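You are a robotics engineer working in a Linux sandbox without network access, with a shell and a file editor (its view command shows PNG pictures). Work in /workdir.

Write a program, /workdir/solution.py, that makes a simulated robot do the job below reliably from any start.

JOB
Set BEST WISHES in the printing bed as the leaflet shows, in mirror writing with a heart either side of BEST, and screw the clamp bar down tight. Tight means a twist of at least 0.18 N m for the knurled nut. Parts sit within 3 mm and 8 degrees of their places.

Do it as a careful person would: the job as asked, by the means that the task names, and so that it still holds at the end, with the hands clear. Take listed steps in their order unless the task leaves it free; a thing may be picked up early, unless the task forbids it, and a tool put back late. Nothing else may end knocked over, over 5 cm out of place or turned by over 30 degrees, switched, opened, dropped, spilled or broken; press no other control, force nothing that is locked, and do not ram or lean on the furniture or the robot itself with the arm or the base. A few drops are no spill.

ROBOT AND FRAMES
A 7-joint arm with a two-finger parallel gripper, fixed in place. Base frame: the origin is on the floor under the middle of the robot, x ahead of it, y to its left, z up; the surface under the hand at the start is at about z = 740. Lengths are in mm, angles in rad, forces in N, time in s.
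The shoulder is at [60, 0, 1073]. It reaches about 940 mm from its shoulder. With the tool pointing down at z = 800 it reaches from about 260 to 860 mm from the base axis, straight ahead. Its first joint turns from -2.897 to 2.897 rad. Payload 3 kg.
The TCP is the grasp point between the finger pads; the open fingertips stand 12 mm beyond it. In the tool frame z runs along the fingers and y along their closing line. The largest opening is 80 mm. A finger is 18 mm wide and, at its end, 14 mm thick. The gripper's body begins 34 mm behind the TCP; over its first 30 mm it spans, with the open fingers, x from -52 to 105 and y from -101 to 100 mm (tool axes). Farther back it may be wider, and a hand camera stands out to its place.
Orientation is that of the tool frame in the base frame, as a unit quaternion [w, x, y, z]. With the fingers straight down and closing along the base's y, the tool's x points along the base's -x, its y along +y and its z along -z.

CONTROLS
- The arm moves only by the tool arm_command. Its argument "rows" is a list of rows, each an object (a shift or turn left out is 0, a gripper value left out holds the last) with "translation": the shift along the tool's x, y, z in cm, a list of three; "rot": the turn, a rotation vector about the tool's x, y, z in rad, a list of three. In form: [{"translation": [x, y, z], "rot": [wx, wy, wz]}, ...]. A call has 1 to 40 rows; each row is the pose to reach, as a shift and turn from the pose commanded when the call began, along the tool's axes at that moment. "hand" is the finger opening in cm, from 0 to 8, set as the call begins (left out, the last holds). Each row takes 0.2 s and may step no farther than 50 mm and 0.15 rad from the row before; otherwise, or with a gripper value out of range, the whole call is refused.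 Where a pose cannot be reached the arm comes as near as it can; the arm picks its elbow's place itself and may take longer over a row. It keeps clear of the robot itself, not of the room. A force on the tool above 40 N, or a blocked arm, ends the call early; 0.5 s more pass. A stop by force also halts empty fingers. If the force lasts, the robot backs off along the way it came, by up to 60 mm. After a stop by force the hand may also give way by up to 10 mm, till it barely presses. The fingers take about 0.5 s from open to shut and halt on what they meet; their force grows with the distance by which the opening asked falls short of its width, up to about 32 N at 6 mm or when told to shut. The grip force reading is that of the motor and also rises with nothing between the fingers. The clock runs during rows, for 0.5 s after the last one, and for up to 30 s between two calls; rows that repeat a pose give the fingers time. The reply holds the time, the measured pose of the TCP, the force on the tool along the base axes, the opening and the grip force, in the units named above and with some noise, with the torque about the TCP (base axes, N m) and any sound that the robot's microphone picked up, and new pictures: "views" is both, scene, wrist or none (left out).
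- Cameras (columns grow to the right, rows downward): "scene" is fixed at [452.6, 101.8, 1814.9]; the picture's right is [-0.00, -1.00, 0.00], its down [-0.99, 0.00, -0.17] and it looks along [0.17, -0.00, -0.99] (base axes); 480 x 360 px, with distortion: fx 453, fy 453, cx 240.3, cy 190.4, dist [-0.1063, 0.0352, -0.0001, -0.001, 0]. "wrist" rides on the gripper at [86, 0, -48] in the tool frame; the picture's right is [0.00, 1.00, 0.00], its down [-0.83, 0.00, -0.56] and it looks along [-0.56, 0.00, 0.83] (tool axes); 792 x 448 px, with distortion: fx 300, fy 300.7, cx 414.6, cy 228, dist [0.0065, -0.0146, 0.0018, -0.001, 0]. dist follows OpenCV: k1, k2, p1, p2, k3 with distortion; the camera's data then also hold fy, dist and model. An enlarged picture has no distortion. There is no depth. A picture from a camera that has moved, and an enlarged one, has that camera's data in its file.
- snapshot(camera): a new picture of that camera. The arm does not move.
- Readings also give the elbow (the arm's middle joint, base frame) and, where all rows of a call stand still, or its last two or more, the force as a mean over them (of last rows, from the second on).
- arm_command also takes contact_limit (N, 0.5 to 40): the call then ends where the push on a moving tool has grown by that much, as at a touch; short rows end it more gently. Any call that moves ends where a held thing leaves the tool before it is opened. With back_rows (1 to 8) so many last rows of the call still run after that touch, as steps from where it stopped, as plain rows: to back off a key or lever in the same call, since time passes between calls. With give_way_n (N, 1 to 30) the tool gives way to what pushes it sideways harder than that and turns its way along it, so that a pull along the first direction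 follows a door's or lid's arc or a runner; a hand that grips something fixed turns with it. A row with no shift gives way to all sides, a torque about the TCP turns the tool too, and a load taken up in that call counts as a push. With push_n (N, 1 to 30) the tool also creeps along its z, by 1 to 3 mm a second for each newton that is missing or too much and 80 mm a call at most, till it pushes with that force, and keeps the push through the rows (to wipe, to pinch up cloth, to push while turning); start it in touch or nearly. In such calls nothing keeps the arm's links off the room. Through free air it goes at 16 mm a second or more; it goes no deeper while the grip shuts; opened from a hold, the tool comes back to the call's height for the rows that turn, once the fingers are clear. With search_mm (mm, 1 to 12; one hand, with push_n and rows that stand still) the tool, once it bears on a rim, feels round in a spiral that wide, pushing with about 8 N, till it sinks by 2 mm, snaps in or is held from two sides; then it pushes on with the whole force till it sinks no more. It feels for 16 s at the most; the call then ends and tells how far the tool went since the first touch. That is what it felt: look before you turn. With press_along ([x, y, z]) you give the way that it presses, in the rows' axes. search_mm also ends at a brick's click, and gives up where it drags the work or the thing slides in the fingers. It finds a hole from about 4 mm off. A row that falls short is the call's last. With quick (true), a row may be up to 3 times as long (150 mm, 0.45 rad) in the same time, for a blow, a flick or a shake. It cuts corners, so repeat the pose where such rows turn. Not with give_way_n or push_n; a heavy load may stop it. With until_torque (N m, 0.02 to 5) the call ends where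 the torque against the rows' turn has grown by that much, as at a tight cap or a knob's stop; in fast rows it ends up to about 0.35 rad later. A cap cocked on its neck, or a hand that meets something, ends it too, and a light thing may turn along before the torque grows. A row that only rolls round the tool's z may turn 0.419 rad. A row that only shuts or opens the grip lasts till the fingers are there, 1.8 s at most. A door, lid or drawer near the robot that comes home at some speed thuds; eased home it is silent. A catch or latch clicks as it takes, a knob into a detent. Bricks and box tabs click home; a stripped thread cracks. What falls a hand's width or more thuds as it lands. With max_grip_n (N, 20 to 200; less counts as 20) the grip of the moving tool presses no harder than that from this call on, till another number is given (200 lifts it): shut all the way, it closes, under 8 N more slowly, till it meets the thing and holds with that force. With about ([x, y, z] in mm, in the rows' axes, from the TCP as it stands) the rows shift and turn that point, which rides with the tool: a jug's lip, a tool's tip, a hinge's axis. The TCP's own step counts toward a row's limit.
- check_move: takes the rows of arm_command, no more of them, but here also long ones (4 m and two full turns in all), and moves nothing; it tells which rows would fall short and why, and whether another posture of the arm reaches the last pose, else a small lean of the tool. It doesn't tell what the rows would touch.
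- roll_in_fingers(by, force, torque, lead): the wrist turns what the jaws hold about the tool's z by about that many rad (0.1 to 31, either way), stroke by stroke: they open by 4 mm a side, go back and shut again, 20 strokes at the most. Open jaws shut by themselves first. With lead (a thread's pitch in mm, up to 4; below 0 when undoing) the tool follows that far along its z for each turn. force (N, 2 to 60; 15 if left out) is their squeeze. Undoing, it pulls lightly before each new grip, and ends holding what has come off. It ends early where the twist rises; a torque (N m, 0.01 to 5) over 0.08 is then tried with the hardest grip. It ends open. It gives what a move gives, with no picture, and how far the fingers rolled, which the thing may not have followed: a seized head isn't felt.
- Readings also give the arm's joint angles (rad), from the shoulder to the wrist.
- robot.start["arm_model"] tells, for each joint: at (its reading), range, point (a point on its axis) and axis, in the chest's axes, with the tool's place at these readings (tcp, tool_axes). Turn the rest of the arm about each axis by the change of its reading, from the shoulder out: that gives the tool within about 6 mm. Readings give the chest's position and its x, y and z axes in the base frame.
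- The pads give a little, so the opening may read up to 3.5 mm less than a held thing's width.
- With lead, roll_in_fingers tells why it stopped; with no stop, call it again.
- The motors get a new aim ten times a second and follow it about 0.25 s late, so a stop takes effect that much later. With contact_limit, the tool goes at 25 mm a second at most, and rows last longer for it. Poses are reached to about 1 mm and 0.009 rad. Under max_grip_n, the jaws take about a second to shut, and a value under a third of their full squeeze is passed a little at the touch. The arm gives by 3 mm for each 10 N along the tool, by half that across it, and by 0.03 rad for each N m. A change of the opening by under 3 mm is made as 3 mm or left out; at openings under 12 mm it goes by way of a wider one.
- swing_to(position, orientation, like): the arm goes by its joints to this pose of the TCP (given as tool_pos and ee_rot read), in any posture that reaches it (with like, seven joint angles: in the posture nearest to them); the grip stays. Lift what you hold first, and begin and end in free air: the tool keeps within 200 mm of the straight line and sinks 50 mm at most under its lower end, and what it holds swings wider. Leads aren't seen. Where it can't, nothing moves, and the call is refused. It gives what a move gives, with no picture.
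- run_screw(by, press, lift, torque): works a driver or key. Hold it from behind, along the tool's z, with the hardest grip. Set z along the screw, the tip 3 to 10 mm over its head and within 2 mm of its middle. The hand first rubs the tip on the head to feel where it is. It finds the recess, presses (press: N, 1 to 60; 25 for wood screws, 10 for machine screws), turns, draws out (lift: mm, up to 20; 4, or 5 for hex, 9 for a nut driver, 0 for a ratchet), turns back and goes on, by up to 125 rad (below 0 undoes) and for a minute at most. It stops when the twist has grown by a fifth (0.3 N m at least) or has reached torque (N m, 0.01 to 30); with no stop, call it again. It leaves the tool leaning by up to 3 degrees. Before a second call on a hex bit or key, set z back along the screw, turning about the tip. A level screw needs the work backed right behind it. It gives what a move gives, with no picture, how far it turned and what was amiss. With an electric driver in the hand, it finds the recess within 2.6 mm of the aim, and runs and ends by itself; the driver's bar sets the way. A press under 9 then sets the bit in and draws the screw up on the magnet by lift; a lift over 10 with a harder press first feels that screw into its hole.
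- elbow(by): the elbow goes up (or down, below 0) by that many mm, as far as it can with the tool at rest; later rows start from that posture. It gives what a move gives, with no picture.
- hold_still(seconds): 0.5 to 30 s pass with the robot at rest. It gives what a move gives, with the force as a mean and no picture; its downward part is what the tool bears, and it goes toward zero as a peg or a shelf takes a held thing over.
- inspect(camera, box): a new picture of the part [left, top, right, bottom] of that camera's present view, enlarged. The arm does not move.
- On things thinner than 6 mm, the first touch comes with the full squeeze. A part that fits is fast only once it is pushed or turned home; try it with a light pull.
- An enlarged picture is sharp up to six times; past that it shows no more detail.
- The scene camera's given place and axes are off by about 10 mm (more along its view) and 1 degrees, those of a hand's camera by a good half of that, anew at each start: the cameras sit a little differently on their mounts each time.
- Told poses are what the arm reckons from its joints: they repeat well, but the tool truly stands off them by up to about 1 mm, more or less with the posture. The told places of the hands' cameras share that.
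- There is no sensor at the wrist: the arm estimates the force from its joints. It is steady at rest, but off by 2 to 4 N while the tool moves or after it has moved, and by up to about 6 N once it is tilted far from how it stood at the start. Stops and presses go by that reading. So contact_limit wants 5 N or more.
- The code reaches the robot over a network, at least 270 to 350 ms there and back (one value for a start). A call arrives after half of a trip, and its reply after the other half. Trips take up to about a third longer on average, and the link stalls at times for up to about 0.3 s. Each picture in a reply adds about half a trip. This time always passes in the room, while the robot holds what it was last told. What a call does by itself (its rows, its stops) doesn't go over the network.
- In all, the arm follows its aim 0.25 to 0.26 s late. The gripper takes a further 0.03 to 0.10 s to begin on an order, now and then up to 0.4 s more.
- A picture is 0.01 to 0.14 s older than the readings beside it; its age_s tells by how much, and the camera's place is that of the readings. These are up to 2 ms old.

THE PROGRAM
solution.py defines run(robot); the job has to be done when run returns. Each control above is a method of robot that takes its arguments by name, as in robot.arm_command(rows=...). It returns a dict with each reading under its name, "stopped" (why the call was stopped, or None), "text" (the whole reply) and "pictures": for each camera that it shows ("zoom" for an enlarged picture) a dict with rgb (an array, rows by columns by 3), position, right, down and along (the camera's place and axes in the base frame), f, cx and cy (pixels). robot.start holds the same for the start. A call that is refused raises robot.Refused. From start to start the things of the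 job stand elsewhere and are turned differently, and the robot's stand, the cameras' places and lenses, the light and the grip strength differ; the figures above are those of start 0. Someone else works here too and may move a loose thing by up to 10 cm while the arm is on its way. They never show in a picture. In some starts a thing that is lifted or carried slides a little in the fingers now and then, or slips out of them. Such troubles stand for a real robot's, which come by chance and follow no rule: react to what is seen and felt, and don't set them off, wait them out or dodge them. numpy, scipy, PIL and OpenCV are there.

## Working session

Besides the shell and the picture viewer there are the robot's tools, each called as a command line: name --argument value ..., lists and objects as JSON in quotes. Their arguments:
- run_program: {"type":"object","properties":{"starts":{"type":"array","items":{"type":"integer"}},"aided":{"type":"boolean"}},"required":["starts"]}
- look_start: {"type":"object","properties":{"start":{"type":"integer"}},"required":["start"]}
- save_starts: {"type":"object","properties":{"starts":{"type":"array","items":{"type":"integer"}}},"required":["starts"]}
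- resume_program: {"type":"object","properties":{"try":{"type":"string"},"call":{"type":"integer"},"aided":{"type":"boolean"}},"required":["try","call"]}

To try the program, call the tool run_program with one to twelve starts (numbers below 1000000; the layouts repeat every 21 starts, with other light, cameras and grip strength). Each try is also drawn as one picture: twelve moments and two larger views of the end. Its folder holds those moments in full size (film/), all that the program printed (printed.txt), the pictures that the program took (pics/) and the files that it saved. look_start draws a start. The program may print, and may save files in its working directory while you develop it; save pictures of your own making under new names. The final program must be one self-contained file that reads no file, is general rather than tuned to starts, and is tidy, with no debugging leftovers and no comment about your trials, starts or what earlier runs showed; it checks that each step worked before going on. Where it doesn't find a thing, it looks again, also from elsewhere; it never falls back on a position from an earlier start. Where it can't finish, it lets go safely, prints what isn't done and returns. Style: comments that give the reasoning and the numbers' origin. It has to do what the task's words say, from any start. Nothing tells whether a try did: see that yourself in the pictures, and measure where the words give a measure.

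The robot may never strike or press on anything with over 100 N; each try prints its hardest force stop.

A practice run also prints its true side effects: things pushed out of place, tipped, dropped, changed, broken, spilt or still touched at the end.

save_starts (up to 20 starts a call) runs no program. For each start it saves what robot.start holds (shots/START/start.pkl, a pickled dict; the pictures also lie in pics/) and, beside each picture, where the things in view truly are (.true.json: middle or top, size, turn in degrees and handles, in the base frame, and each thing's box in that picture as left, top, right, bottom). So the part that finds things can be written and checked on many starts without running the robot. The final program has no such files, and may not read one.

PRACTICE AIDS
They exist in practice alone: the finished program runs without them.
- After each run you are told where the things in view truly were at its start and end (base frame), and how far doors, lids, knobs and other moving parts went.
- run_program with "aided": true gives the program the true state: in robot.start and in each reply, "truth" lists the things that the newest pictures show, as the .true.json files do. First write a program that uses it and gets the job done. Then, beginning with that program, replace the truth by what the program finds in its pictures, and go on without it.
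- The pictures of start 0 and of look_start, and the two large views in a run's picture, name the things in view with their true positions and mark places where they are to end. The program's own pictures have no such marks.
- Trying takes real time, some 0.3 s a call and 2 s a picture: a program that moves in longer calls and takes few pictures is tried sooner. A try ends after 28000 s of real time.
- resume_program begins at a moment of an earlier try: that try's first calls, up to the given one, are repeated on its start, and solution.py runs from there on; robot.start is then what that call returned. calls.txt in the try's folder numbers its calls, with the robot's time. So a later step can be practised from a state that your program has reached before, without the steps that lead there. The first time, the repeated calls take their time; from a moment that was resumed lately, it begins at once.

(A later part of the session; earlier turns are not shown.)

```bash
cd /workdir && cat src/a_geom.py src/b_parts.py
```

```text
"""Sets BEST WISHES in the printing bed and screws the clamp bar down.

The hand's camera is calibrated on the bed, and every part is found by fitting its shape to the
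edges in the pictures. Each part is looked at again before it is taken, while it is held and once
it is seated. A step that doesn't work is a setback: the table is surveyed anew and the job goes
on from what shows. A part that can't go straight to its seat is set down and gripped anew.
"""

import collections
import contextlib
import copy
import functools
import heapq
import itertools
import math

import cv2
import numpy as np
from numpy.lib.stride_tricks import sliding_window_view
from scipy.optimize import least_squares
from scipy.spatial.transform import Rotation

# ---------------------------------------------------------------------------
# Poses: 4 x 4 matrices, mm and rad, in the base frame unless named otherwise.
# ---------------------------------------------------------------------------

X, Y, Z = np.eye(3)


def turn(vector):
    """Rotation matrix of a rotation vector."""
    return cv2.Rodrigues(np.asarray(vector, float))[0]


def turn_vector(matrix):
    return Rotation.from_matrix(matrix[:3, :3]).as_rotvec()


def pose(place=(0, 0, 0), axes=None):
    out = np.eye(4)
    out[:3, 3] = place
    if axes is not None:
        out[:3, :3] = axes
    return out


def inverse(frame):
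    return pose(-frame[:3, :3].T @ frame[:3, 3], frame[:3, :3].T)


def carry(frame, points):
    """Points given in a frame, as seen from outside it."""
    return np.asarray(points, float) @ frame[:3, :3].T + frame[:3, 3]


def shifted(frame, by):
    return pose(frame[:3, 3] + by, frame[:3, :3])


def nudged(frame, step):
    """The frame shifted by step[:3] and turned about its own origin by step[3:]."""
    return pose(frame[:3, 3] + step[:3], turn(step[3:]) @ frame[:3, :3])


def difference(a, b):
    """The step by which b has to be nudged to become a."""
    return np.r_[(a - b)[:3, 3], turn_vector(a[:3, :3] @ b[:3, :3].T)]


def apart(a, b):
    """Distance and angle between two poses."""
    cosine = (np.trace(a[:3, :3].T @ b[:3, :3]) - 1) / 2
    return np.linalg.norm(a[:3, 3] - b[:3, 3]), math.acos(np.clip(cosine, -1, 1))


def unit(vectors):
    vectors = np.asarray(vectors, float)
    return vectors / np.maximum(np.linalg.norm(vectors, axis=-1, keepdims=True), 1e-12)


def heading(vector):
    return math.atan2(vector[1], vector[0])


def level(angle):
    return np.array([math.cos(angle), math.sin(angle), 0.0])


def wrap(angle):
    return (angle + math.pi) % (2 * math.pi) - math.pi


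def grid(*axes):
    """All combinations of the values, a row each."""
    return np.stack(np.meshgrid(*axes, indexing="ij"), axis=-1).reshape(-1, len(axes)).astype(float)


def squared(matrix):
    """The rotation nearest to a matrix of rounded axes."""
    u, _, vt = np.linalg.svd(matrix)
    return u @ vt


def upright(place, angle):
    return pose(place, turn(Z * angle))


def span(low, high, step):
    """Evenly spread values from low to high, both included, at most step apart."""
    return np.linspace(low, high, max(2, math.ceil((high - low) / step) + 1))


# ---------------------------------------------------------------------------
# Shapes: unions of convex prisms.
# ---------------------------------------------------------------------------

PLAIN, LIGHT, DARK = 0, 1, -1       # a prism's shade, where it is known beside its neighbours


def box(xs, ys, zs, shade=PLAIN):
    return [(xs[0], ys[0]), (xs[1], ys[0]), (xs[1], ys[1]), (xs[0], ys[1])], *zs, 2, shade


def disc(x, radius, zs, shade=PLAIN, sides=24):
    angles = np.arange(sides) * 2 * math.pi / sides
    return np.c_[x + radius * np.cos(angles), radius * np.sin(angles)], *zs, 2, shade


def ridge(middle, width, zs, chamfer, ends, axis, shade):
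    """A bar along x (axis 0) or y (axis 1) with both upper edges chamfered."""
    w, (low, top) = width / 2, zs
    section = np.array([(-w, low), (w, low), (w, top - chamfer), (w - chamfer, top),
                        (chamfer - w, top), (-w, top - chamfer)]) + (middle, 0)
    return (section if axis == 0 else section[:, ::-1]), *ends, axis, shade


class Shape:
    """A rigid thing, for drawing its edges, casting rays at it and keeping clear of it.
    A prism is (corners of its section, low end, high end, axis, shade); the section's two
    coordinates are those that follow the axis in the round x, y, z."""

    def __init__(self, prisms):
        sides = max(len(outline) for outline, *_ in prisms) + 2
        self.planes = np.zeros((len(prisms), sides, 4), np.float32)
        self.planes[:, :, 3] = -1e6          # padding: a plane that holds everything
        self.shades = np.array([prism[4] for prism in prisms])
        edges = []
        for index, (outline, low, high, axis, _) in enumerate(prisms):
            count, spokes = len(outline), outline - np.mean(outline, axis=0)
            outline = np.asarray(outline)[np.argsort(np.arctan2(spokes[:, 1], spokes[:, 0]))]
            ends = [np.roll(np.c_[np.full(count, h), outline], axis, axis=1) for h in (low, high)]
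            along = np.eye(3)[axis]
            normals = unit(np.cross(np.roll(ends[0], -1, axis=0) - ends[0], along))
            self.planes[index, :count] = np.c_[normals, -np.sum(normals * ends[0], axis=1)]
            self.planes[index, count:count + 2] = [[*-along, low], [*along, -high]]
            for i in range(count):
                j = (i + 1) % count
                edges += [(ends[0][i], ends[0][j], normals[i], -along),
                          (ends[1][i], ends[1][j], normals[i], along),
                          (ends[0][i], ends[1][i], normals[i - 1], normals[i])]
        self.edges = np.array(edges, float)
        self.corners = np.unique(self.edges[:, 0], axis=0)
        self.middle = (self.corners.min(axis=0) + self.corners.max(axis=0)) / 2
        self.radius = np.linalg.norm(self.corners - self.middle, axis=1).max()

    def along_edges(self, chosen, spacing):
        a, b = self.edges[chosen, 0], self.edges[chosen, 1]
        counts = np.maximum(np.linalg.norm(b - a, axis=1) // spacing, 1).astype(int)
        edge = np.repeat(np.arange(len(a)), counts)
        share = (np.arange(len(edge)) - (np.cumsum(counts) - counts)[edge] + 0.5) / counts[edge]
        return a[edge] + share[:, None] * (b - a)[edge], unit(b - a)[edge]

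    def wire(self):
        """Points on all edges, closer together than a finger is thick, at most one in 3 mm."""
        points = np.vstack([self.corners, self.along_edges(slice(None), 5)[0]])
        return points[np.unique(np.round(points / 3), axis=0, return_index=True)[1]]

    def cast(self, eye, targets):
        """Along rays from eye (0) through targets (1): where the first prism is met, and which."""
        normals = self.planes[..., :3].transpose(1, 0, 2)
        rate = normals @ (targets - eye).T.astype(np.float32)
        rate[np.abs(rate) < 1e-9] = 1e-9
        at = -(normals @ eye + self.planes[..., 3].T).astype(np.float32)[..., None] / rate
        enter = np.where(rate < 0, at, -np.inf).max(axis=0)
        leave = np.where(rate > 0, at, np.inf).min(axis=0)
        enter[(enter >= leave) | (leave < 0)] = np.inf
        first = enter.min(axis=0)
        return first, np.where(np.isfinite(first), enter.argmin(axis=0), -1)

    def distance(self, points):
        """Distance of points from the shape (a little short near corners), below 0 inside."""
        planes = self.planes.transpose(1, 0, 2)
        reach = planes[..., :3] @ points.T.astype(np.float32) + planes[..., 3:]
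        return reach.max(axis=0).min(axis=0)

    def outline(self, eye, spacing):
        """Points and directions of the edges that show from eye, and how the shade steps across
        them. Creases within a dark prism don't show."""
        a, _, one, other = self.edges.transpose(1, 0, 2)
        faces = np.sum((eye - a) * one, axis=1) > 0, np.sum((eye - a) * other, axis=1) > 0
        sharp = np.sum(one * other, axis=1) < 0.8
        points, along = self.along_edges((faces[0] != faces[1]) | (faces[0] & sharp), spacing)
        across = 0.2 * unit(np.cross(along, points - eye))
        depth, hit = self.cast(eye, np.vstack([points, points + across, points - across]))
        count = len(points)
        seen = depth[:count] > 1 - 0.3 / np.linalg.norm(points - eye, axis=1)
        left, right = np.where(hit < 0, PLAIN, self.shades[hit])[count:].reshape(2, count)
        keep = seen & ((left != DARK) | (right != DARK))
        step = (left - right) // 2 * (left * right < 0)
        return points[keep], along[keep], step[keep]
# ---------------------------------------------------------------------------
# The things of the job. Sizes come from fitting these shapes to enlarged pictures. Each frame
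# has its origin in the middle of the underside, with z up.
# ---------------------------------------------------------------------------

# The bed: x runs along the rows, to the right as seen from the robot; y points away from it.
PLATE, PITCH, ROW, STUD, SPACER_TOP, STUD_TOP = 8.0, 19.62, 32.65, 89.45, 17.7, 31.0
BED = Shape(
    [box((-110, 110), (-54, 54), (1, PLATE - 0.1), LIGHT)]
    + [ridge(side * y, 5.8, (PLATE - 0.1, 17.9), 1.9, (-62.2, 62.2), 0, DARK)
       for side in (-1, 1) for y in (16.1, 49.2)]
    + [ridge(k * PITCH, 2.3, (PLATE - 0.1, 16.8), 0.8, ends, 1, DARK)
       for ends in ((-49.2, -16.1), (16.1, 49.2)) for k in range(-3, 4)]
    + [disc(side * STUD, radius, zs, LIGHT, 12) for side in (-1, 1)
       for radius, zs in ((9.1, (PLATE - 0.1, SPACER_TOP)), (3, (SPACER_TOP, STUD_TOP)))])

# A block: a long foot and a body whose top bears the glyph, 2 mm proud and upright along y.
FOOT_TOP, BODY_TOP, GLYPH_TOP = 9.8, 30.0, 32.0
BLOCK = Shape([box((-8, 8), (-13, 13), (0, FOOT_TOP)), box((-8, 8), (-9, 9), (FOOT_TOP, BODY_TOP))])

# All that a block may fill: with its glyph, and 0.4 mm for the error of a fit.
WHOLE_BLOCK = Shape([box((-8.4, 8.4), (-13.4, 13.4), (0, FOOT_TOP + 0.4)),
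                     box((-8.4, 8.4), (-9.4, 9.4), (0, GLYPH_TOP))])

# Outlines of the glyphs as one reads them, in 0.1 mm; "/" begins a hole. N, O and R are spares.
# Both broad sides of a letter's block bear it again in print, readable and smaller.
GLYPHS = {
    "heart": "0,-61 -9,-46 -50,-6 -63,12 -64,30 -58,46 -43,58 -28,60 -12,55 0,42 12,55 28,60 "
             "43,58 58,46 64,30 63,12 50,-6 9,-46",
    "B": "-60,68 -60,-68 20,-68 42,-62 55,-48 60,-30 53,-7 33,3 47,14 53,32 47,54 33,65 12,68 / "
         "-31,47 10,47 23,40 23,22 10,13 -31,13 / -31,-9 14,-9 30,-19 30,-37 14,-47 -31,-47",
    "E": "-56,68 -56,-68 56,-68 56,-46 -26,-46 -26,-11 47,-11 47,12 -26,12 -26,46 52,46 52,68",
    "H": "-59,68 -59,-68 -29,-68 -29,-11 29,-11 29,-68 59,-68 59,68 29,68 29,13 -29,13 -29,68",
    "I": "-14,68 -14,-68 14,-68 14,68",
    "S": "-22,68 -38,61 -50,46 -52,30 -47,11 -38,1 -21,-7 19,-17 27,-24 26,-37 12,-46 -12,-46 "
         "-23,-40 -30,-27 -57,-30 -52,-46 -38,-61 -18,-69 15,-69 41,-60 52,-48 57,-34 56,-17 "
         "48,-1 30,10 -14,21 -23,29 -21,41 -5,47 16,44 26,31 52,35 48,51 34,64 17,69",
    "T": "-58,68 -58,46 -14,46 -14,-68 14,-68 14,46 58,46 58,68",
    "W": "-65,68 -41,-68 -14,-68 0,24 15,-68 42,-68 65,68 43,68 29,-28 12,68 -12,68 -29,-28 -43,68",
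    "N": "-58,68 -58,-68 -32,-68 -32,33 25,-68 58,-68 58,68 32,68 32,-32 -26,68",
    "O": "-14,69 -36,61 -55,43 -66,12 -66,-12 -57,-41 -40,-59 -14,-69 14,-69 40,-59 57,-41 "
         "66,-12 66,12 55,43 36,61 14,69 / -7,46 7,46 25,38 37,14 37,-14 25,-37 7,-46 -7,-46 "
         "-25,-37 -37,-14 -37,14 -25,38",
    "R": "-63,68 -63,-68 -33,-68 -33,-16 -2,-16 30,-68 63,-68 26,-11 46,0 56,16 56,41 42,61 "
         "18,68 / -33,46 10,46 26,34 26,18 12,5 -33,5",
}
PRINT_MIDDLE, PRINT_WIDE = 20.3, 0.72
PRINT_HIGH = np.array([0.52 if name == "W" else 0.72 for name in GLYPHS])

# A nut: its collar, its knurled head and its hole. The bar: its plate, its rib and its two holes.
NUT = Shape([disc(0, 8.2, (0, 4), LIGHT), disc(0, 13.1, (4, 14), LIGHT),
             disc(0, 3.3, (13, 14.02), DARK, 12)])
BAR = Shape([box((-106, 106), (-22, 22), (0, 5)), box((-49.5, 49.5), (-5.65, 5.65), (5, 17))]
            + [disc(side * STUD, 3.6, (4, 5.02), DARK, 12) for side in (-1, 1)])

# The cutting mat, with its origin on its top, and the leaflet that leans back from its far edge.
MAT_HALF, MAT_THICK = np.array([430.0, 170.0]), 8.0
MAT = Shape([box((-MAT_HALF[0], MAT_HALF[0]), (-MAT_HALF[1], MAT_HALF[1]), (-MAT_THICK, 0))])
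LEAFLET_HALF, LEAFLET_DEEP, LEAFLET_HIGH = 210.5, 151.0, 262.0
LEAFLET = Shape([([(0, 0), (LEAFLET_DEEP, 0), (LEAFLET_DEEP, LEAFLET_HIGH)],
                  -LEAFLET_HALF, LEAFLET_HALF, 0, PLAIN)])
LEAFLET_ON_MAT = pose((0, 176.5, -MAT_THICK))
MAT_TOP = 740.0 + MAT_THICK         # the task gives the table's height

# The hand camera's lens in the tool's frame, as the task gives it.
NOMINAL_CAMERA = pose((86, 0, -48),
                      squared(np.array([(0, 1, 0), (-0.83, 0, -0.56), (-0.56, 0, 0.83)]).T))

SHAPES = {"bed": BED, "bar": BAR, "nut": NUT}
HALF_TURN = pose(axes=turn(Z * math.pi))


class Part:
    """A loose thing. A block's name is its glyph, or None while that hasn't been read.
    Its seat is None until it is home in the bed."""

    def __init__(self, name, frame):
        self.name, self.frame, self.seat = name, frame, None
        self.shape, self.solid = SHAPES.get(name, BLOCK), SHAPES.get(name, WHOLE_BLOCK)

    @property
    def middle(self):
        return carry(self.frame, self.shape.middle)

    @property
    def corners(self):
        return carry(self.frame, self.solid.corners)


def hand_shape(gap, camera=None):
    """The gripper in the tool's frame, after the task's figures and side views of it. With the
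    pose of the camera's lens in that frame, the camera (a 22 mm cube) and the wrist are added."""
    prisms = []
    for side in (-1, 1):
        inner = gap / 2
        prisms.append(box((-9, 9), (side * inner, side * (inner + 14)), (-8, 12)))
        root = np.array([(0, -8), (14, -8), (26, -24), (26, -36), (0, -36)]) + (inner, 0)
        prisms.append((root * (side, 1), -10.5, 10.5, 0, PLAIN))
    prisms.append(([(-34, -19), (-34, 19), (-100, 33), (-100, -33)], -103, 103, 1, PLAIN))
    prisms.append(box((-53, -28), (-17, 17), (-100, -49)))
    if camera is not None:
        cube, y = carry(camera, [(0, 13, -1), (0, -13, -1), (0, -13, -25)]), camera[1, 3]
        prisms.append(([*cube[:, [2, 0]], (-120, 35), (-100, 25)], y - 14, y + 14, 1, PLAIN))
        prisms += [disc(0, 55, (-260, -100), sides=8), disc(0, 90, (-170, -115), sides=12)]
    return Shape(prisms)
```

```bash
cd /workdir && cat src/c_view.py
```

```text
# ---------------------------------------------------------------------------
# Pictures, and fitting shapes to the edges in them.
# ---------------------------------------------------------------------------

FAINT = 0.08    # a relative step of brightness that is as likely grain as an edge


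class Mount:
    """How the hand's camera truly sits against its told place; shared by all its pictures."""

    def __init__(self):
        self.shift = np.eye(4)


class View:
    """An undistorted picture. Covers are the (shape, pose) pairs that may hide things in it."""

    def __init__(self, image, told, f, centre, mount, covers=()):
        self.image, self.told, self.f, self.centre = image, told, f, np.asarray(centre, float)
        self.mount, self.covers = mount, list(covers)
        self.heeded = np.ones(image.shape[:2], np.float32)      # 0 where edges are accounted for
        self.blurred = functools.cache(
            lambda level: cv2.GaussianBlur(image, (0, 0), 0.7 * 2 ** level))

    @classmethod
    def of(cls, picture, mount, covers=()):
        rgb, f, centre = picture["rgb"], picture["f"], (picture["cx"], picture["cy"])
        if "dist" in picture:
            lens = np.array([[f, 0, centre[0]], [0, picture["fy"], centre[1]], [0, 0, 1]])
            plain = lens.copy()
            plain[1, 1] = f
            rgb = cv2.undistort(rgb, lens, np.array(picture["dist"]), None, plain)
        axes = squared(np.array([picture["right"], picture["down"], picture["along"]]).T)
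        image = rgb.astype(np.float32) + 12     # contrasts are ratios; this tames grain in the dark
        return cls(image, pose(picture["position"], axes), f, centre, mount, covers)

    @property
    def camera(self):
        return self.told @ self.mount.shift

    @property
    def eye(self):
        return self.camera[:3, 3]

    def project(self, points):
        seen = carry(inverse(self.camera), points)
        return seen[..., :2] / np.maximum(seen[..., 2:], 1e-3) * self.f + self.centre

    def scale(self, point):
        """Pixels for each mm at that point."""
        return self.f / max((point - self.eye) @ self.camera[:3, 2], 1.0)

    @property
    def mat_scale(self):
        """Pixels for each mm in the picture's middle, at half a block's height above the mat."""
        return self.scale(self.on_level(np.array(self.image.shape[1::-1]) / 2, MAT_TOP + 15))

    def on_level(self, pixels, height):
        """Where the pixels' rays meet a height."""
        flat = (np.asarray(pixels, float) - self.centre) / self.f
        rays = np.concatenate([flat, np.ones_like(flat[..., :1])], axis=-1) @ self.camera[:3, :3].T
        return self.eye + rays * (height - self.eye[2]) / np.minimum(rays[..., 2:], -1e-3)

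    def pick(self, pixels, blur=1.0):
        """Colours at a two-way array of pixels, smoothed over about blur pixels."""
        pixels = pixels.astype(np.float32)
        image = self.blurred(max(0, round(math.log2(max(blur, 1)))))
        return cv2.remap(image, pixels[..., 0], pixels[..., 1], cv2.INTER_LINEAR,
                         borderMode=cv2.BORDER_REPLICATE)

    def shows(self, points, border=3):
        """Which points are in the picture and behind none of the covers."""
        pixels, eye = self.project(points), self.eye
        size = np.array(self.image.shape[1::-1])
        shown = ((pixels > border) & (pixels < size - 1 - border)).all(axis=1)
        rays = unit(points - eye)
        for shape, frame in self.covers:
            middle = carry(frame, shape.middle) - eye
            near = shown & (middle @ middle - (rays @ middle) ** 2 < shape.radius ** 2)
            if near.any():
                back = inverse(frame)
                shown[near] = shape.cast(carry(back, eye), carry(back, points[near]))[0] > 0.995
        return shown

    def slopes(self):
        """Relative steps of each colour over two pixels, to the right and downward."""
        return [cv2.Sobel(np.log(self.image), -1, dx, 1 - dx, scale=0.25) * self.heeded[..., None]
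                for dx in (1, 0)]

    def rays(self):
        """For each pixel, the point on its ray that lies 100 mm ahead."""
        pixels = np.indices(self.image.shape[:2])[::-1].transpose(1, 2, 0)
        flat = (pixels - self.centre) / self.f
        return carry(self.camera, 100 * np.dstack([flat, np.ones(flat.shape[:2])]))

    def but(self, covers):
        """The same picture with more covers."""
        other = copy.copy(self)
        other.covers = self.covers + list(covers)
        return other

    def aimed(self, point, radius, step, along=None):
        """The picture as a camera at the same place would take it that looks along a direction
        (at the point, if none is given) and shows so much around the point, step mm a pixel."""
        along = unit(point - self.eye) if along is None else along
        right = unit(np.cross(self.camera[:3, 1], along))
        camera = pose(self.eye, np.c_[right, np.cross(along, right), along])
        seen, half = carry(inverse(camera), point), math.ceil(radius / step)
        image = np.zeros((2 * half + 1, 2 * half + 1, 3), np.float32)
        other = View(image, camera, seen[2] / step, half - seen[:2] / step, Mount(), self.covers)
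        pixels = self.project(other.rays()).astype(np.float32)
        image[:] = self.pick(pixels, 0.7 * step * self.scale(point))
        other.heeded = cv2.remap(self.heeded, pixels[..., 0], pixels[..., 1], cv2.INTER_NEAREST)
        return other


def visible_edges(view, shape, frame, spacing):
    """The shape's edge points that the view shows: in space, in the picture, their normals there
    and the step of shade along these."""
    points, along, step = shape.outline(carry(inverse(frame), view.eye), spacing)
    points, along = carry(frame, points), along @ frame[:3, :3].T
    keep = view.shows(points)
    points, pixels = points[keep], view.project(points[keep])
    tangents = unit(view.project(points + 0.1 * along[keep]) - pixels)
    return points, pixels, tangents[:, ::-1] * (1, -1), step[keep]


def find_edges(view, pixels, normals, steps, reach):
    """For each point: how far along its normal the picture's edge lies (within reach pixels), and
    how clear it is, from 0 to 1. Edges that run another way or step the wrong way don't count."""
    pace = max(1.0, reach / 5)
    count = math.ceil(reach / pace) + 2
    offsets = np.arange(-count, count + 1) * pace
    line = pixels[:, None] + offsets[:, None] * normals[:, None]
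    aside = pace * (normals[:, ::-1] * (1, -1))[:, None]
    before, middle, after = (view.pick(line + k * aside, pace) for k in (-1, 0, 1))
    profile = (before + middle + after) / 3
    across, along = profile[:, 2:] - profile[:, :-2], (after - before)[:, 1:-1]
    strength = np.linalg.norm(across, axis=2)
    strength[across.sum(axis=2) * steps[:, None] < 0] = 0
    left, centre, right = strength[:, :-2], strength[:, 1:-1], strength[:, 2:]
    across, along = (np.linalg.norm(slope / profile[:, 1:-1], axis=2) for slope in (across, along))
    clear = np.maximum(across - 1.5 * along, 0)[:, 1:-1]
    clear = (centre > left) * (centre >= right) * clear / (clear + FAINT)
    bend = np.minimum(2 * (left + right) - 4 * centre, -1e-6)    # a parabola through each peak
    offsets = offsets[2:-2] + pace * (left - right) / bend
    best = (clear * np.exp(-0.5 * (offsets / (reach + 0.5)).clip(-3, 3) ** 2)).argmax(axis=1)
    rows = np.arange(len(pixels))
    return offsets[rows, best].clip(-2 * reach, 2 * reach), clear[rows, best]


def spacing_of(shape):
    """Enough edge points for a steady fit, whatever the size."""
    return max(1.5, shape.radius / 30)


def support(views, shape, frame):
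    """How well the pictures bear out the shape's edges at that pose, from 0 to 1."""
    total, count = 0.0, 0
    for view in views:
        points, pixels, normals, steps = visible_edges(view, shape, frame, spacing_of(shape))
        if len(points):
            slack = max(1.0, 0.5 * view.scale(points.mean(axis=0)))
            offsets, clear = find_edges(view, pixels, normals, steps, 1.5 * slack)
            total += np.sum(clear * np.exp(-0.5 * (offsets / slack) ** 2))
            count += len(points)
    return total / max(count, 30)


def loose(shift, tilt, axes=np.eye(3)):
    """Weights for what is known of a pose: its spreads along and about some axes."""
    both = np.kron(np.eye(2), axes)
    spread = np.r_[np.broadcast_to(shift, 3), np.broadcast_to(tilt, 3)]
    return both @ np.diag(spread ** -2.0) @ both.T


def fit(views, shape, frame, reach, known, calibrate=False):
    """The pose near frame at which the shape's edges lie on those in the pictures: robust least
    squares, looking reach mm far at first and half as far each time. With calibrate, the camera's
    mount is fitted along with it."""
    first, mount = frame, views[0].mount
    # The task gives the mount as off by some 6 mm and 0.6 degrees; without calibrate it is fixed.
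    weights = np.zeros((12, 12))
    weights[:6, :6], weights[6:, 6:] = known, loose(8, 0.015) * (1 if calibrate else 1e12)
    was = np.eye(4) if calibrate else mount.shift
    reaches = [reach / 1.6 ** k for k in range(12) if reach / 1.6 ** k > 0.7]
    for reach in reaches + [0.7, 0.6]:
        rates, misses, clears, slacks = [], [], [], []
        for view in views:
            points, pixels, normals, steps = visible_edges(view, shape, frame, spacing_of(shape))
            if len(points) < 8:
                continue
            camera, scale = view.camera, view.scale(points.mean(axis=0))
            offsets, clear = find_edges(view, pixels, normals, steps, max(reach * scale, 1.5))
            seen = carry(inverse(camera), points)
            side = np.c_[normals, -np.sum(normals * (pixels - view.centre), axis=1) / view.f]
            way = side @ camera[:3, :3].T
            levers = np.cross(points - frame[:3, 3], way), np.cross(seen, side)
            rates.append(np.c_[way, levers[0], -side, -levers[1]])
            misses.append(offsets * seen[:, 2] / view.f)
            # Neighbouring points err alike: a picture counts as 20 points good to 0.2 mm.
            clears.append(clear * 20 / 0.2 ** 2 / max(len(points), 20))
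            slacks.append(np.full(len(points), max(reach / 2.5, 0.5 / scale)))
        if not rates:
            break
        rates, misses, clears, slacks = map(np.concatenate, (rates, misses, clears, slacks))
        gone = np.r_[difference(frame, first), difference(mount.shift, was)]
        step, slack = np.zeros(12), 4.0
        for _ in range(6):
            left = (misses - rates @ step) / (slack * slacks)
            trust = clears / (1 + left ** 2) / max(reach, 1) ** 2
            step = np.linalg.solve(rates.T * trust @ rates + weights,
                                   rates.T * trust @ misses - weights @ gone)
            slack = max(slack / 2, 1)
        frame = nudged(frame, step[:6])
        if calibrate:
            mount.shift = mount.shift @ nudged(np.eye(4), step[6:])
    return frame


def edge_layers(view):
    """How clear a thin edge is at each pixel, for twelve directions of its normal."""
    right, down = view.slopes()
    angles = np.arange(12) * math.pi / 12
    across = np.array([np.linalg.norm(math.cos(angle) * right + math.sin(angle) * down, axis=2)
                       for angle in angles])
    layers = []
    for angle, step, along in zip(angles, across, np.roll(across, 6, axis=0)):
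        # A soft shadow is as steep two pixels aside; a true edge isn't.
        way = round(2 * math.sin(angle)), round(2 * math.cos(angle))
        aside = np.minimum(np.roll(step, way, (0, 1)), np.roll(step, (-way[0], -way[1]), (0, 1)))
        clear = np.maximum(step - 2.5 * along - aside, 0)
        layers.append(clear / (clear + FAINT))
    return layers


def matches(view, shape, frames, half, step, along=None):
    """How well each pose's edges meet the picture's, at all shifts of up to half steps (of step mm)
    across the line of sight or across the direction along. Gives the shifts' two axes, too."""
    middle = np.mean([carry(frame, shape.middle) for frame in frames], axis=0)
    pool = 3 if step * view.scale(middle) > 4 else 1
    small = view.aimed(middle, 1.5 * shape.radius + (half + 3) * step, step / pool, along)
    square, layers = np.ones((3, 3)), []
    for layer in edge_layers(small):
        exact = cv2.dilate(layer, np.ones((pool, pool)))[::pool, ::pool]
        near = cv2.dilate(exact, square)    # an edge one or two steps off still counts, for less
        layers.append(np.pad(0.35 * exact + 0.45 * near + 0.2 * cv2.dilate(near, square), half + 1))
    windows = sliding_window_view(np.array(layers), (2 * half + 1,) * 2, axis=(1, 2))
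    scores = []
    for frame in frames:
        _, pixels, normals, _ = visible_edges(small, shape, frame, 2 * spacing_of(shape))
        layer = np.round(np.arctan2(normals[:, 1], normals[:, 0]) * 12 / math.pi).astype(int) % 12
        column, row = np.round(pixels / pool).astype(int).T + 1
        # The 40 keeps poses that show few edges from winning by luck.
        scores.append(windows[layer, row, column].sum(axis=0).T / (len(pixels) + 40))
    return scores, small.camera[:3, :2]


def search(view, shape, frames, reach, step, along=None):
    """Each pose at its best shift of up to reach mm in one view: (score, pose), best first."""
    half, found = math.ceil(reach / step), []
    scores, axes = matches(view, shape, frames, half, step, along)
    for frame, score in zip(frames, scores):
        steps = np.array(np.unravel_index(score.argmax(), score.shape)) - half
        found.append((score.max(), shifted(frame, step * axes @ steps)))
    return sorted(found, key=lambda entry: -entry[0])


def search_space(views, shape, frames, reach, step):
    """The same for shifts in all directions, scored by views from several sides together. Amid
    clutter, a wrong pose may well meet the edges in one picture, but hardly in all."""
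    half, found = math.ceil(reach / step), []
    steps = grid(*[range(-half, half + 1)] * 3)
    lengths = np.linalg.norm(steps, axis=1)
    steps = steps[np.argsort(lengths)[:np.sum(lengths <= half)]]    # of equals, the least wins
    scores, axes = zip(*(matches(view, shape, frames, half, step) for view in views))
    cells = [(np.round(steps @ pair).astype(int) + half) @ (2 * half + 1, 1) for pair in axes]
    for frame, *each in zip(frames, *scores):
        total = sum(score.take(cell) for score, cell in zip(each, cells))
        found.append((total.max(), shifted(frame, step * steps[total.argmax()])))
    return sorted(found, key=lambda entry: -entry[0])


@functools.cache
def glyph_sheets():
    """The glyphs as bitmaps 24 mm wide with 0.1 mm to a pixel."""
    sheets = np.zeros((len(GLYPHS), 241, 241), np.uint8)
    for sheet, text in zip(sheets, GLYPHS.values()):
        rings = [np.array([pair.split(",") for pair in ring.split()], np.int32) + 120
                 for ring in text.split("/")]
        cv2.fillPoly(sheet, rings, 1)
    return sheets.astype(np.float32)


def glyph_ink(right, up):
    """Ink at these places (a row each, mm from the middle) for each glyph (a column each)."""
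    column, row = (np.clip(np.round(10 * mm + 120), 0, 240).astype(int) for mm in (right, up))
    return glyph_sheets()[np.arange(len(GLYPHS)), row, column]


def misprint(views, frame):
    """How badly the ink that shows on a block at that pose agrees with each glyph (mean square;
    a row each, the second column for the block turned round), and the mm² of its top and of its
    printed sides that this rests on."""
    errors, whole, areas = np.zeros((len(GLYPHS), 2)), 0.0, np.zeros(2)
    for view in views:
        middle = carry(frame, (0, 0, 21))
        step = max(0.3, 0.7 / view.scale(middle))
        small = view.aimed(middle, 18, step)
        size, back = small.image.shape[0], inverse(frame)
        eye, targets = carry(back, small.eye), carry(back, small.rays().reshape(-1, 3))
        hits = eye + np.minimum(BLOCK.cast(eye, targets)[0], 1e3)[:, None] * (targets - eye)
        x, y, z = hits.T
        shown = view.shows(carry(frame, hits))
        # The faces count up to 0.8 mm from their rims, where the blur begins.
        wall = shown & (z > FOOT_TOP + 1.5) & (z < BODY_TOP - 1)
        top = shown & (abs(z - BODY_TOP) < 0.01) & (abs(x) < 7.3) & (abs(y) < 8.3)
        side = wall & (abs(abs(y) - 9) < 0.01) & (abs(x) < 7.2)
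        flank = wall & (abs(abs(x) - 8) < 0.01) & (abs(y) < 8.2)
        light, (seen, mask) = small.image[..., 1].ravel(), np.zeros((2, size * size))
        for face in (top, side, flank):
            if face.sum() * step ** 2 > 25:
                # Ink has about 0.3 of the bare wood's brightness, the shade beside it over 0.8.
                wood = np.percentile(light[face], 92)
                if face is flank:       # it may lie in deep shade, so only strokes under 5 mm count
                    wood = cv2.morphologyEx((light * face).reshape(size, size), cv2.MORPH_CLOSE,
                                            np.ones((int(5 / step) | 1,) * 2)).ravel()[face]
                seen[face] = np.clip((0.85 - light[face] / wood) / 0.5, 0, 1)
                mask[face] = step ** 2
        drawn = np.zeros((size * size, len(GLYPHS), 2), np.float32)
        for height in np.linspace(BODY_TOP, GLYPH_TOP, 4) if eye[2] > GLYPH_TOP else ():
            rays = targets - eye
            raised = eye + rays * (height - eye[2]) / np.minimum(rays, -1e-6)[:, 2:]
            mirrored = [glyph_ink(-way * raised[:, :1], way * raised[:, 1:2]) for way in (1, -1)]
            drawn = np.maximum(drawn, np.dstack(mirrored))
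        printed = glyph_ink((-np.sign(y) * x)[side, None] / PRINT_WIDE,
                            (z[side, None] - PRINT_MIDDLE) / PRINT_HIGH)
        drawn[side, 1:] = printed[:, 1:, None]      # the hearts have no print
        rows, columns = np.nonzero(mask.reshape(size, size)[2:-2, 2:-2])
        seen = seen.reshape(size, size)[rows + 2, columns + 2, None]
        slack, squares = range(-2, 3) if step < 0.4 else range(-1, 2), []
        for blur in (1.0, 2.0):     # the cameras differ in sharpness
            soft = cv2.GaussianBlur(drawn.reshape(size, size, -1), (0, 0), blur)
            squares += [np.sum((soft[rows + 2 + down, columns + 2 + right] - seen) ** 2, axis=0)
                        for down in slack for right in slack]
        errors += np.min(squares, axis=0).reshape(-1, 2)
        whole += len(rows)
        areas = np.maximum(areas, [mask[top].sum(), mask[side].sum()])
    return errors / max(whole, 1), areas


def busyness(view):
    """For each pixel, how far sharp edges run in all directions within a block's size of it.
    Blocks give 0.25 and more, the mat's grid under 0.09."""
    right, down = (cv2.GaussianBlur(slope, (0, 0), 0.7) for slope in view.slopes())
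    size = np.sum(right ** 2 + down ** 2, axis=2)
    weight = size / (size ** 2 + 0.2 ** 4)
    xx, xy, yy = (cv2.GaussianBlur(np.sum(a * b, axis=2) * weight, (0, 0), 8 * view.mat_scale)
                  for a, b in ((right, right), (right, down), (down, down)))
    return ((xx + yy) / 2 - np.hypot((xx - yy) / 2, xy)) * view.mat_scale


def spots(view, height):
    """The places at that height that are as busy as a block or a nut, the busiest first."""
    busy = busyness(view)
    peak = busy == cv2.dilate(busy, np.ones((int(24 * view.mat_scale) | 1,) * 2))
    rows, columns = np.nonzero(peak & (busy > 0.11))
    order = np.argsort(-busy[rows, columns])
    return view.on_level(np.c_[columns, rows][order], height)
```

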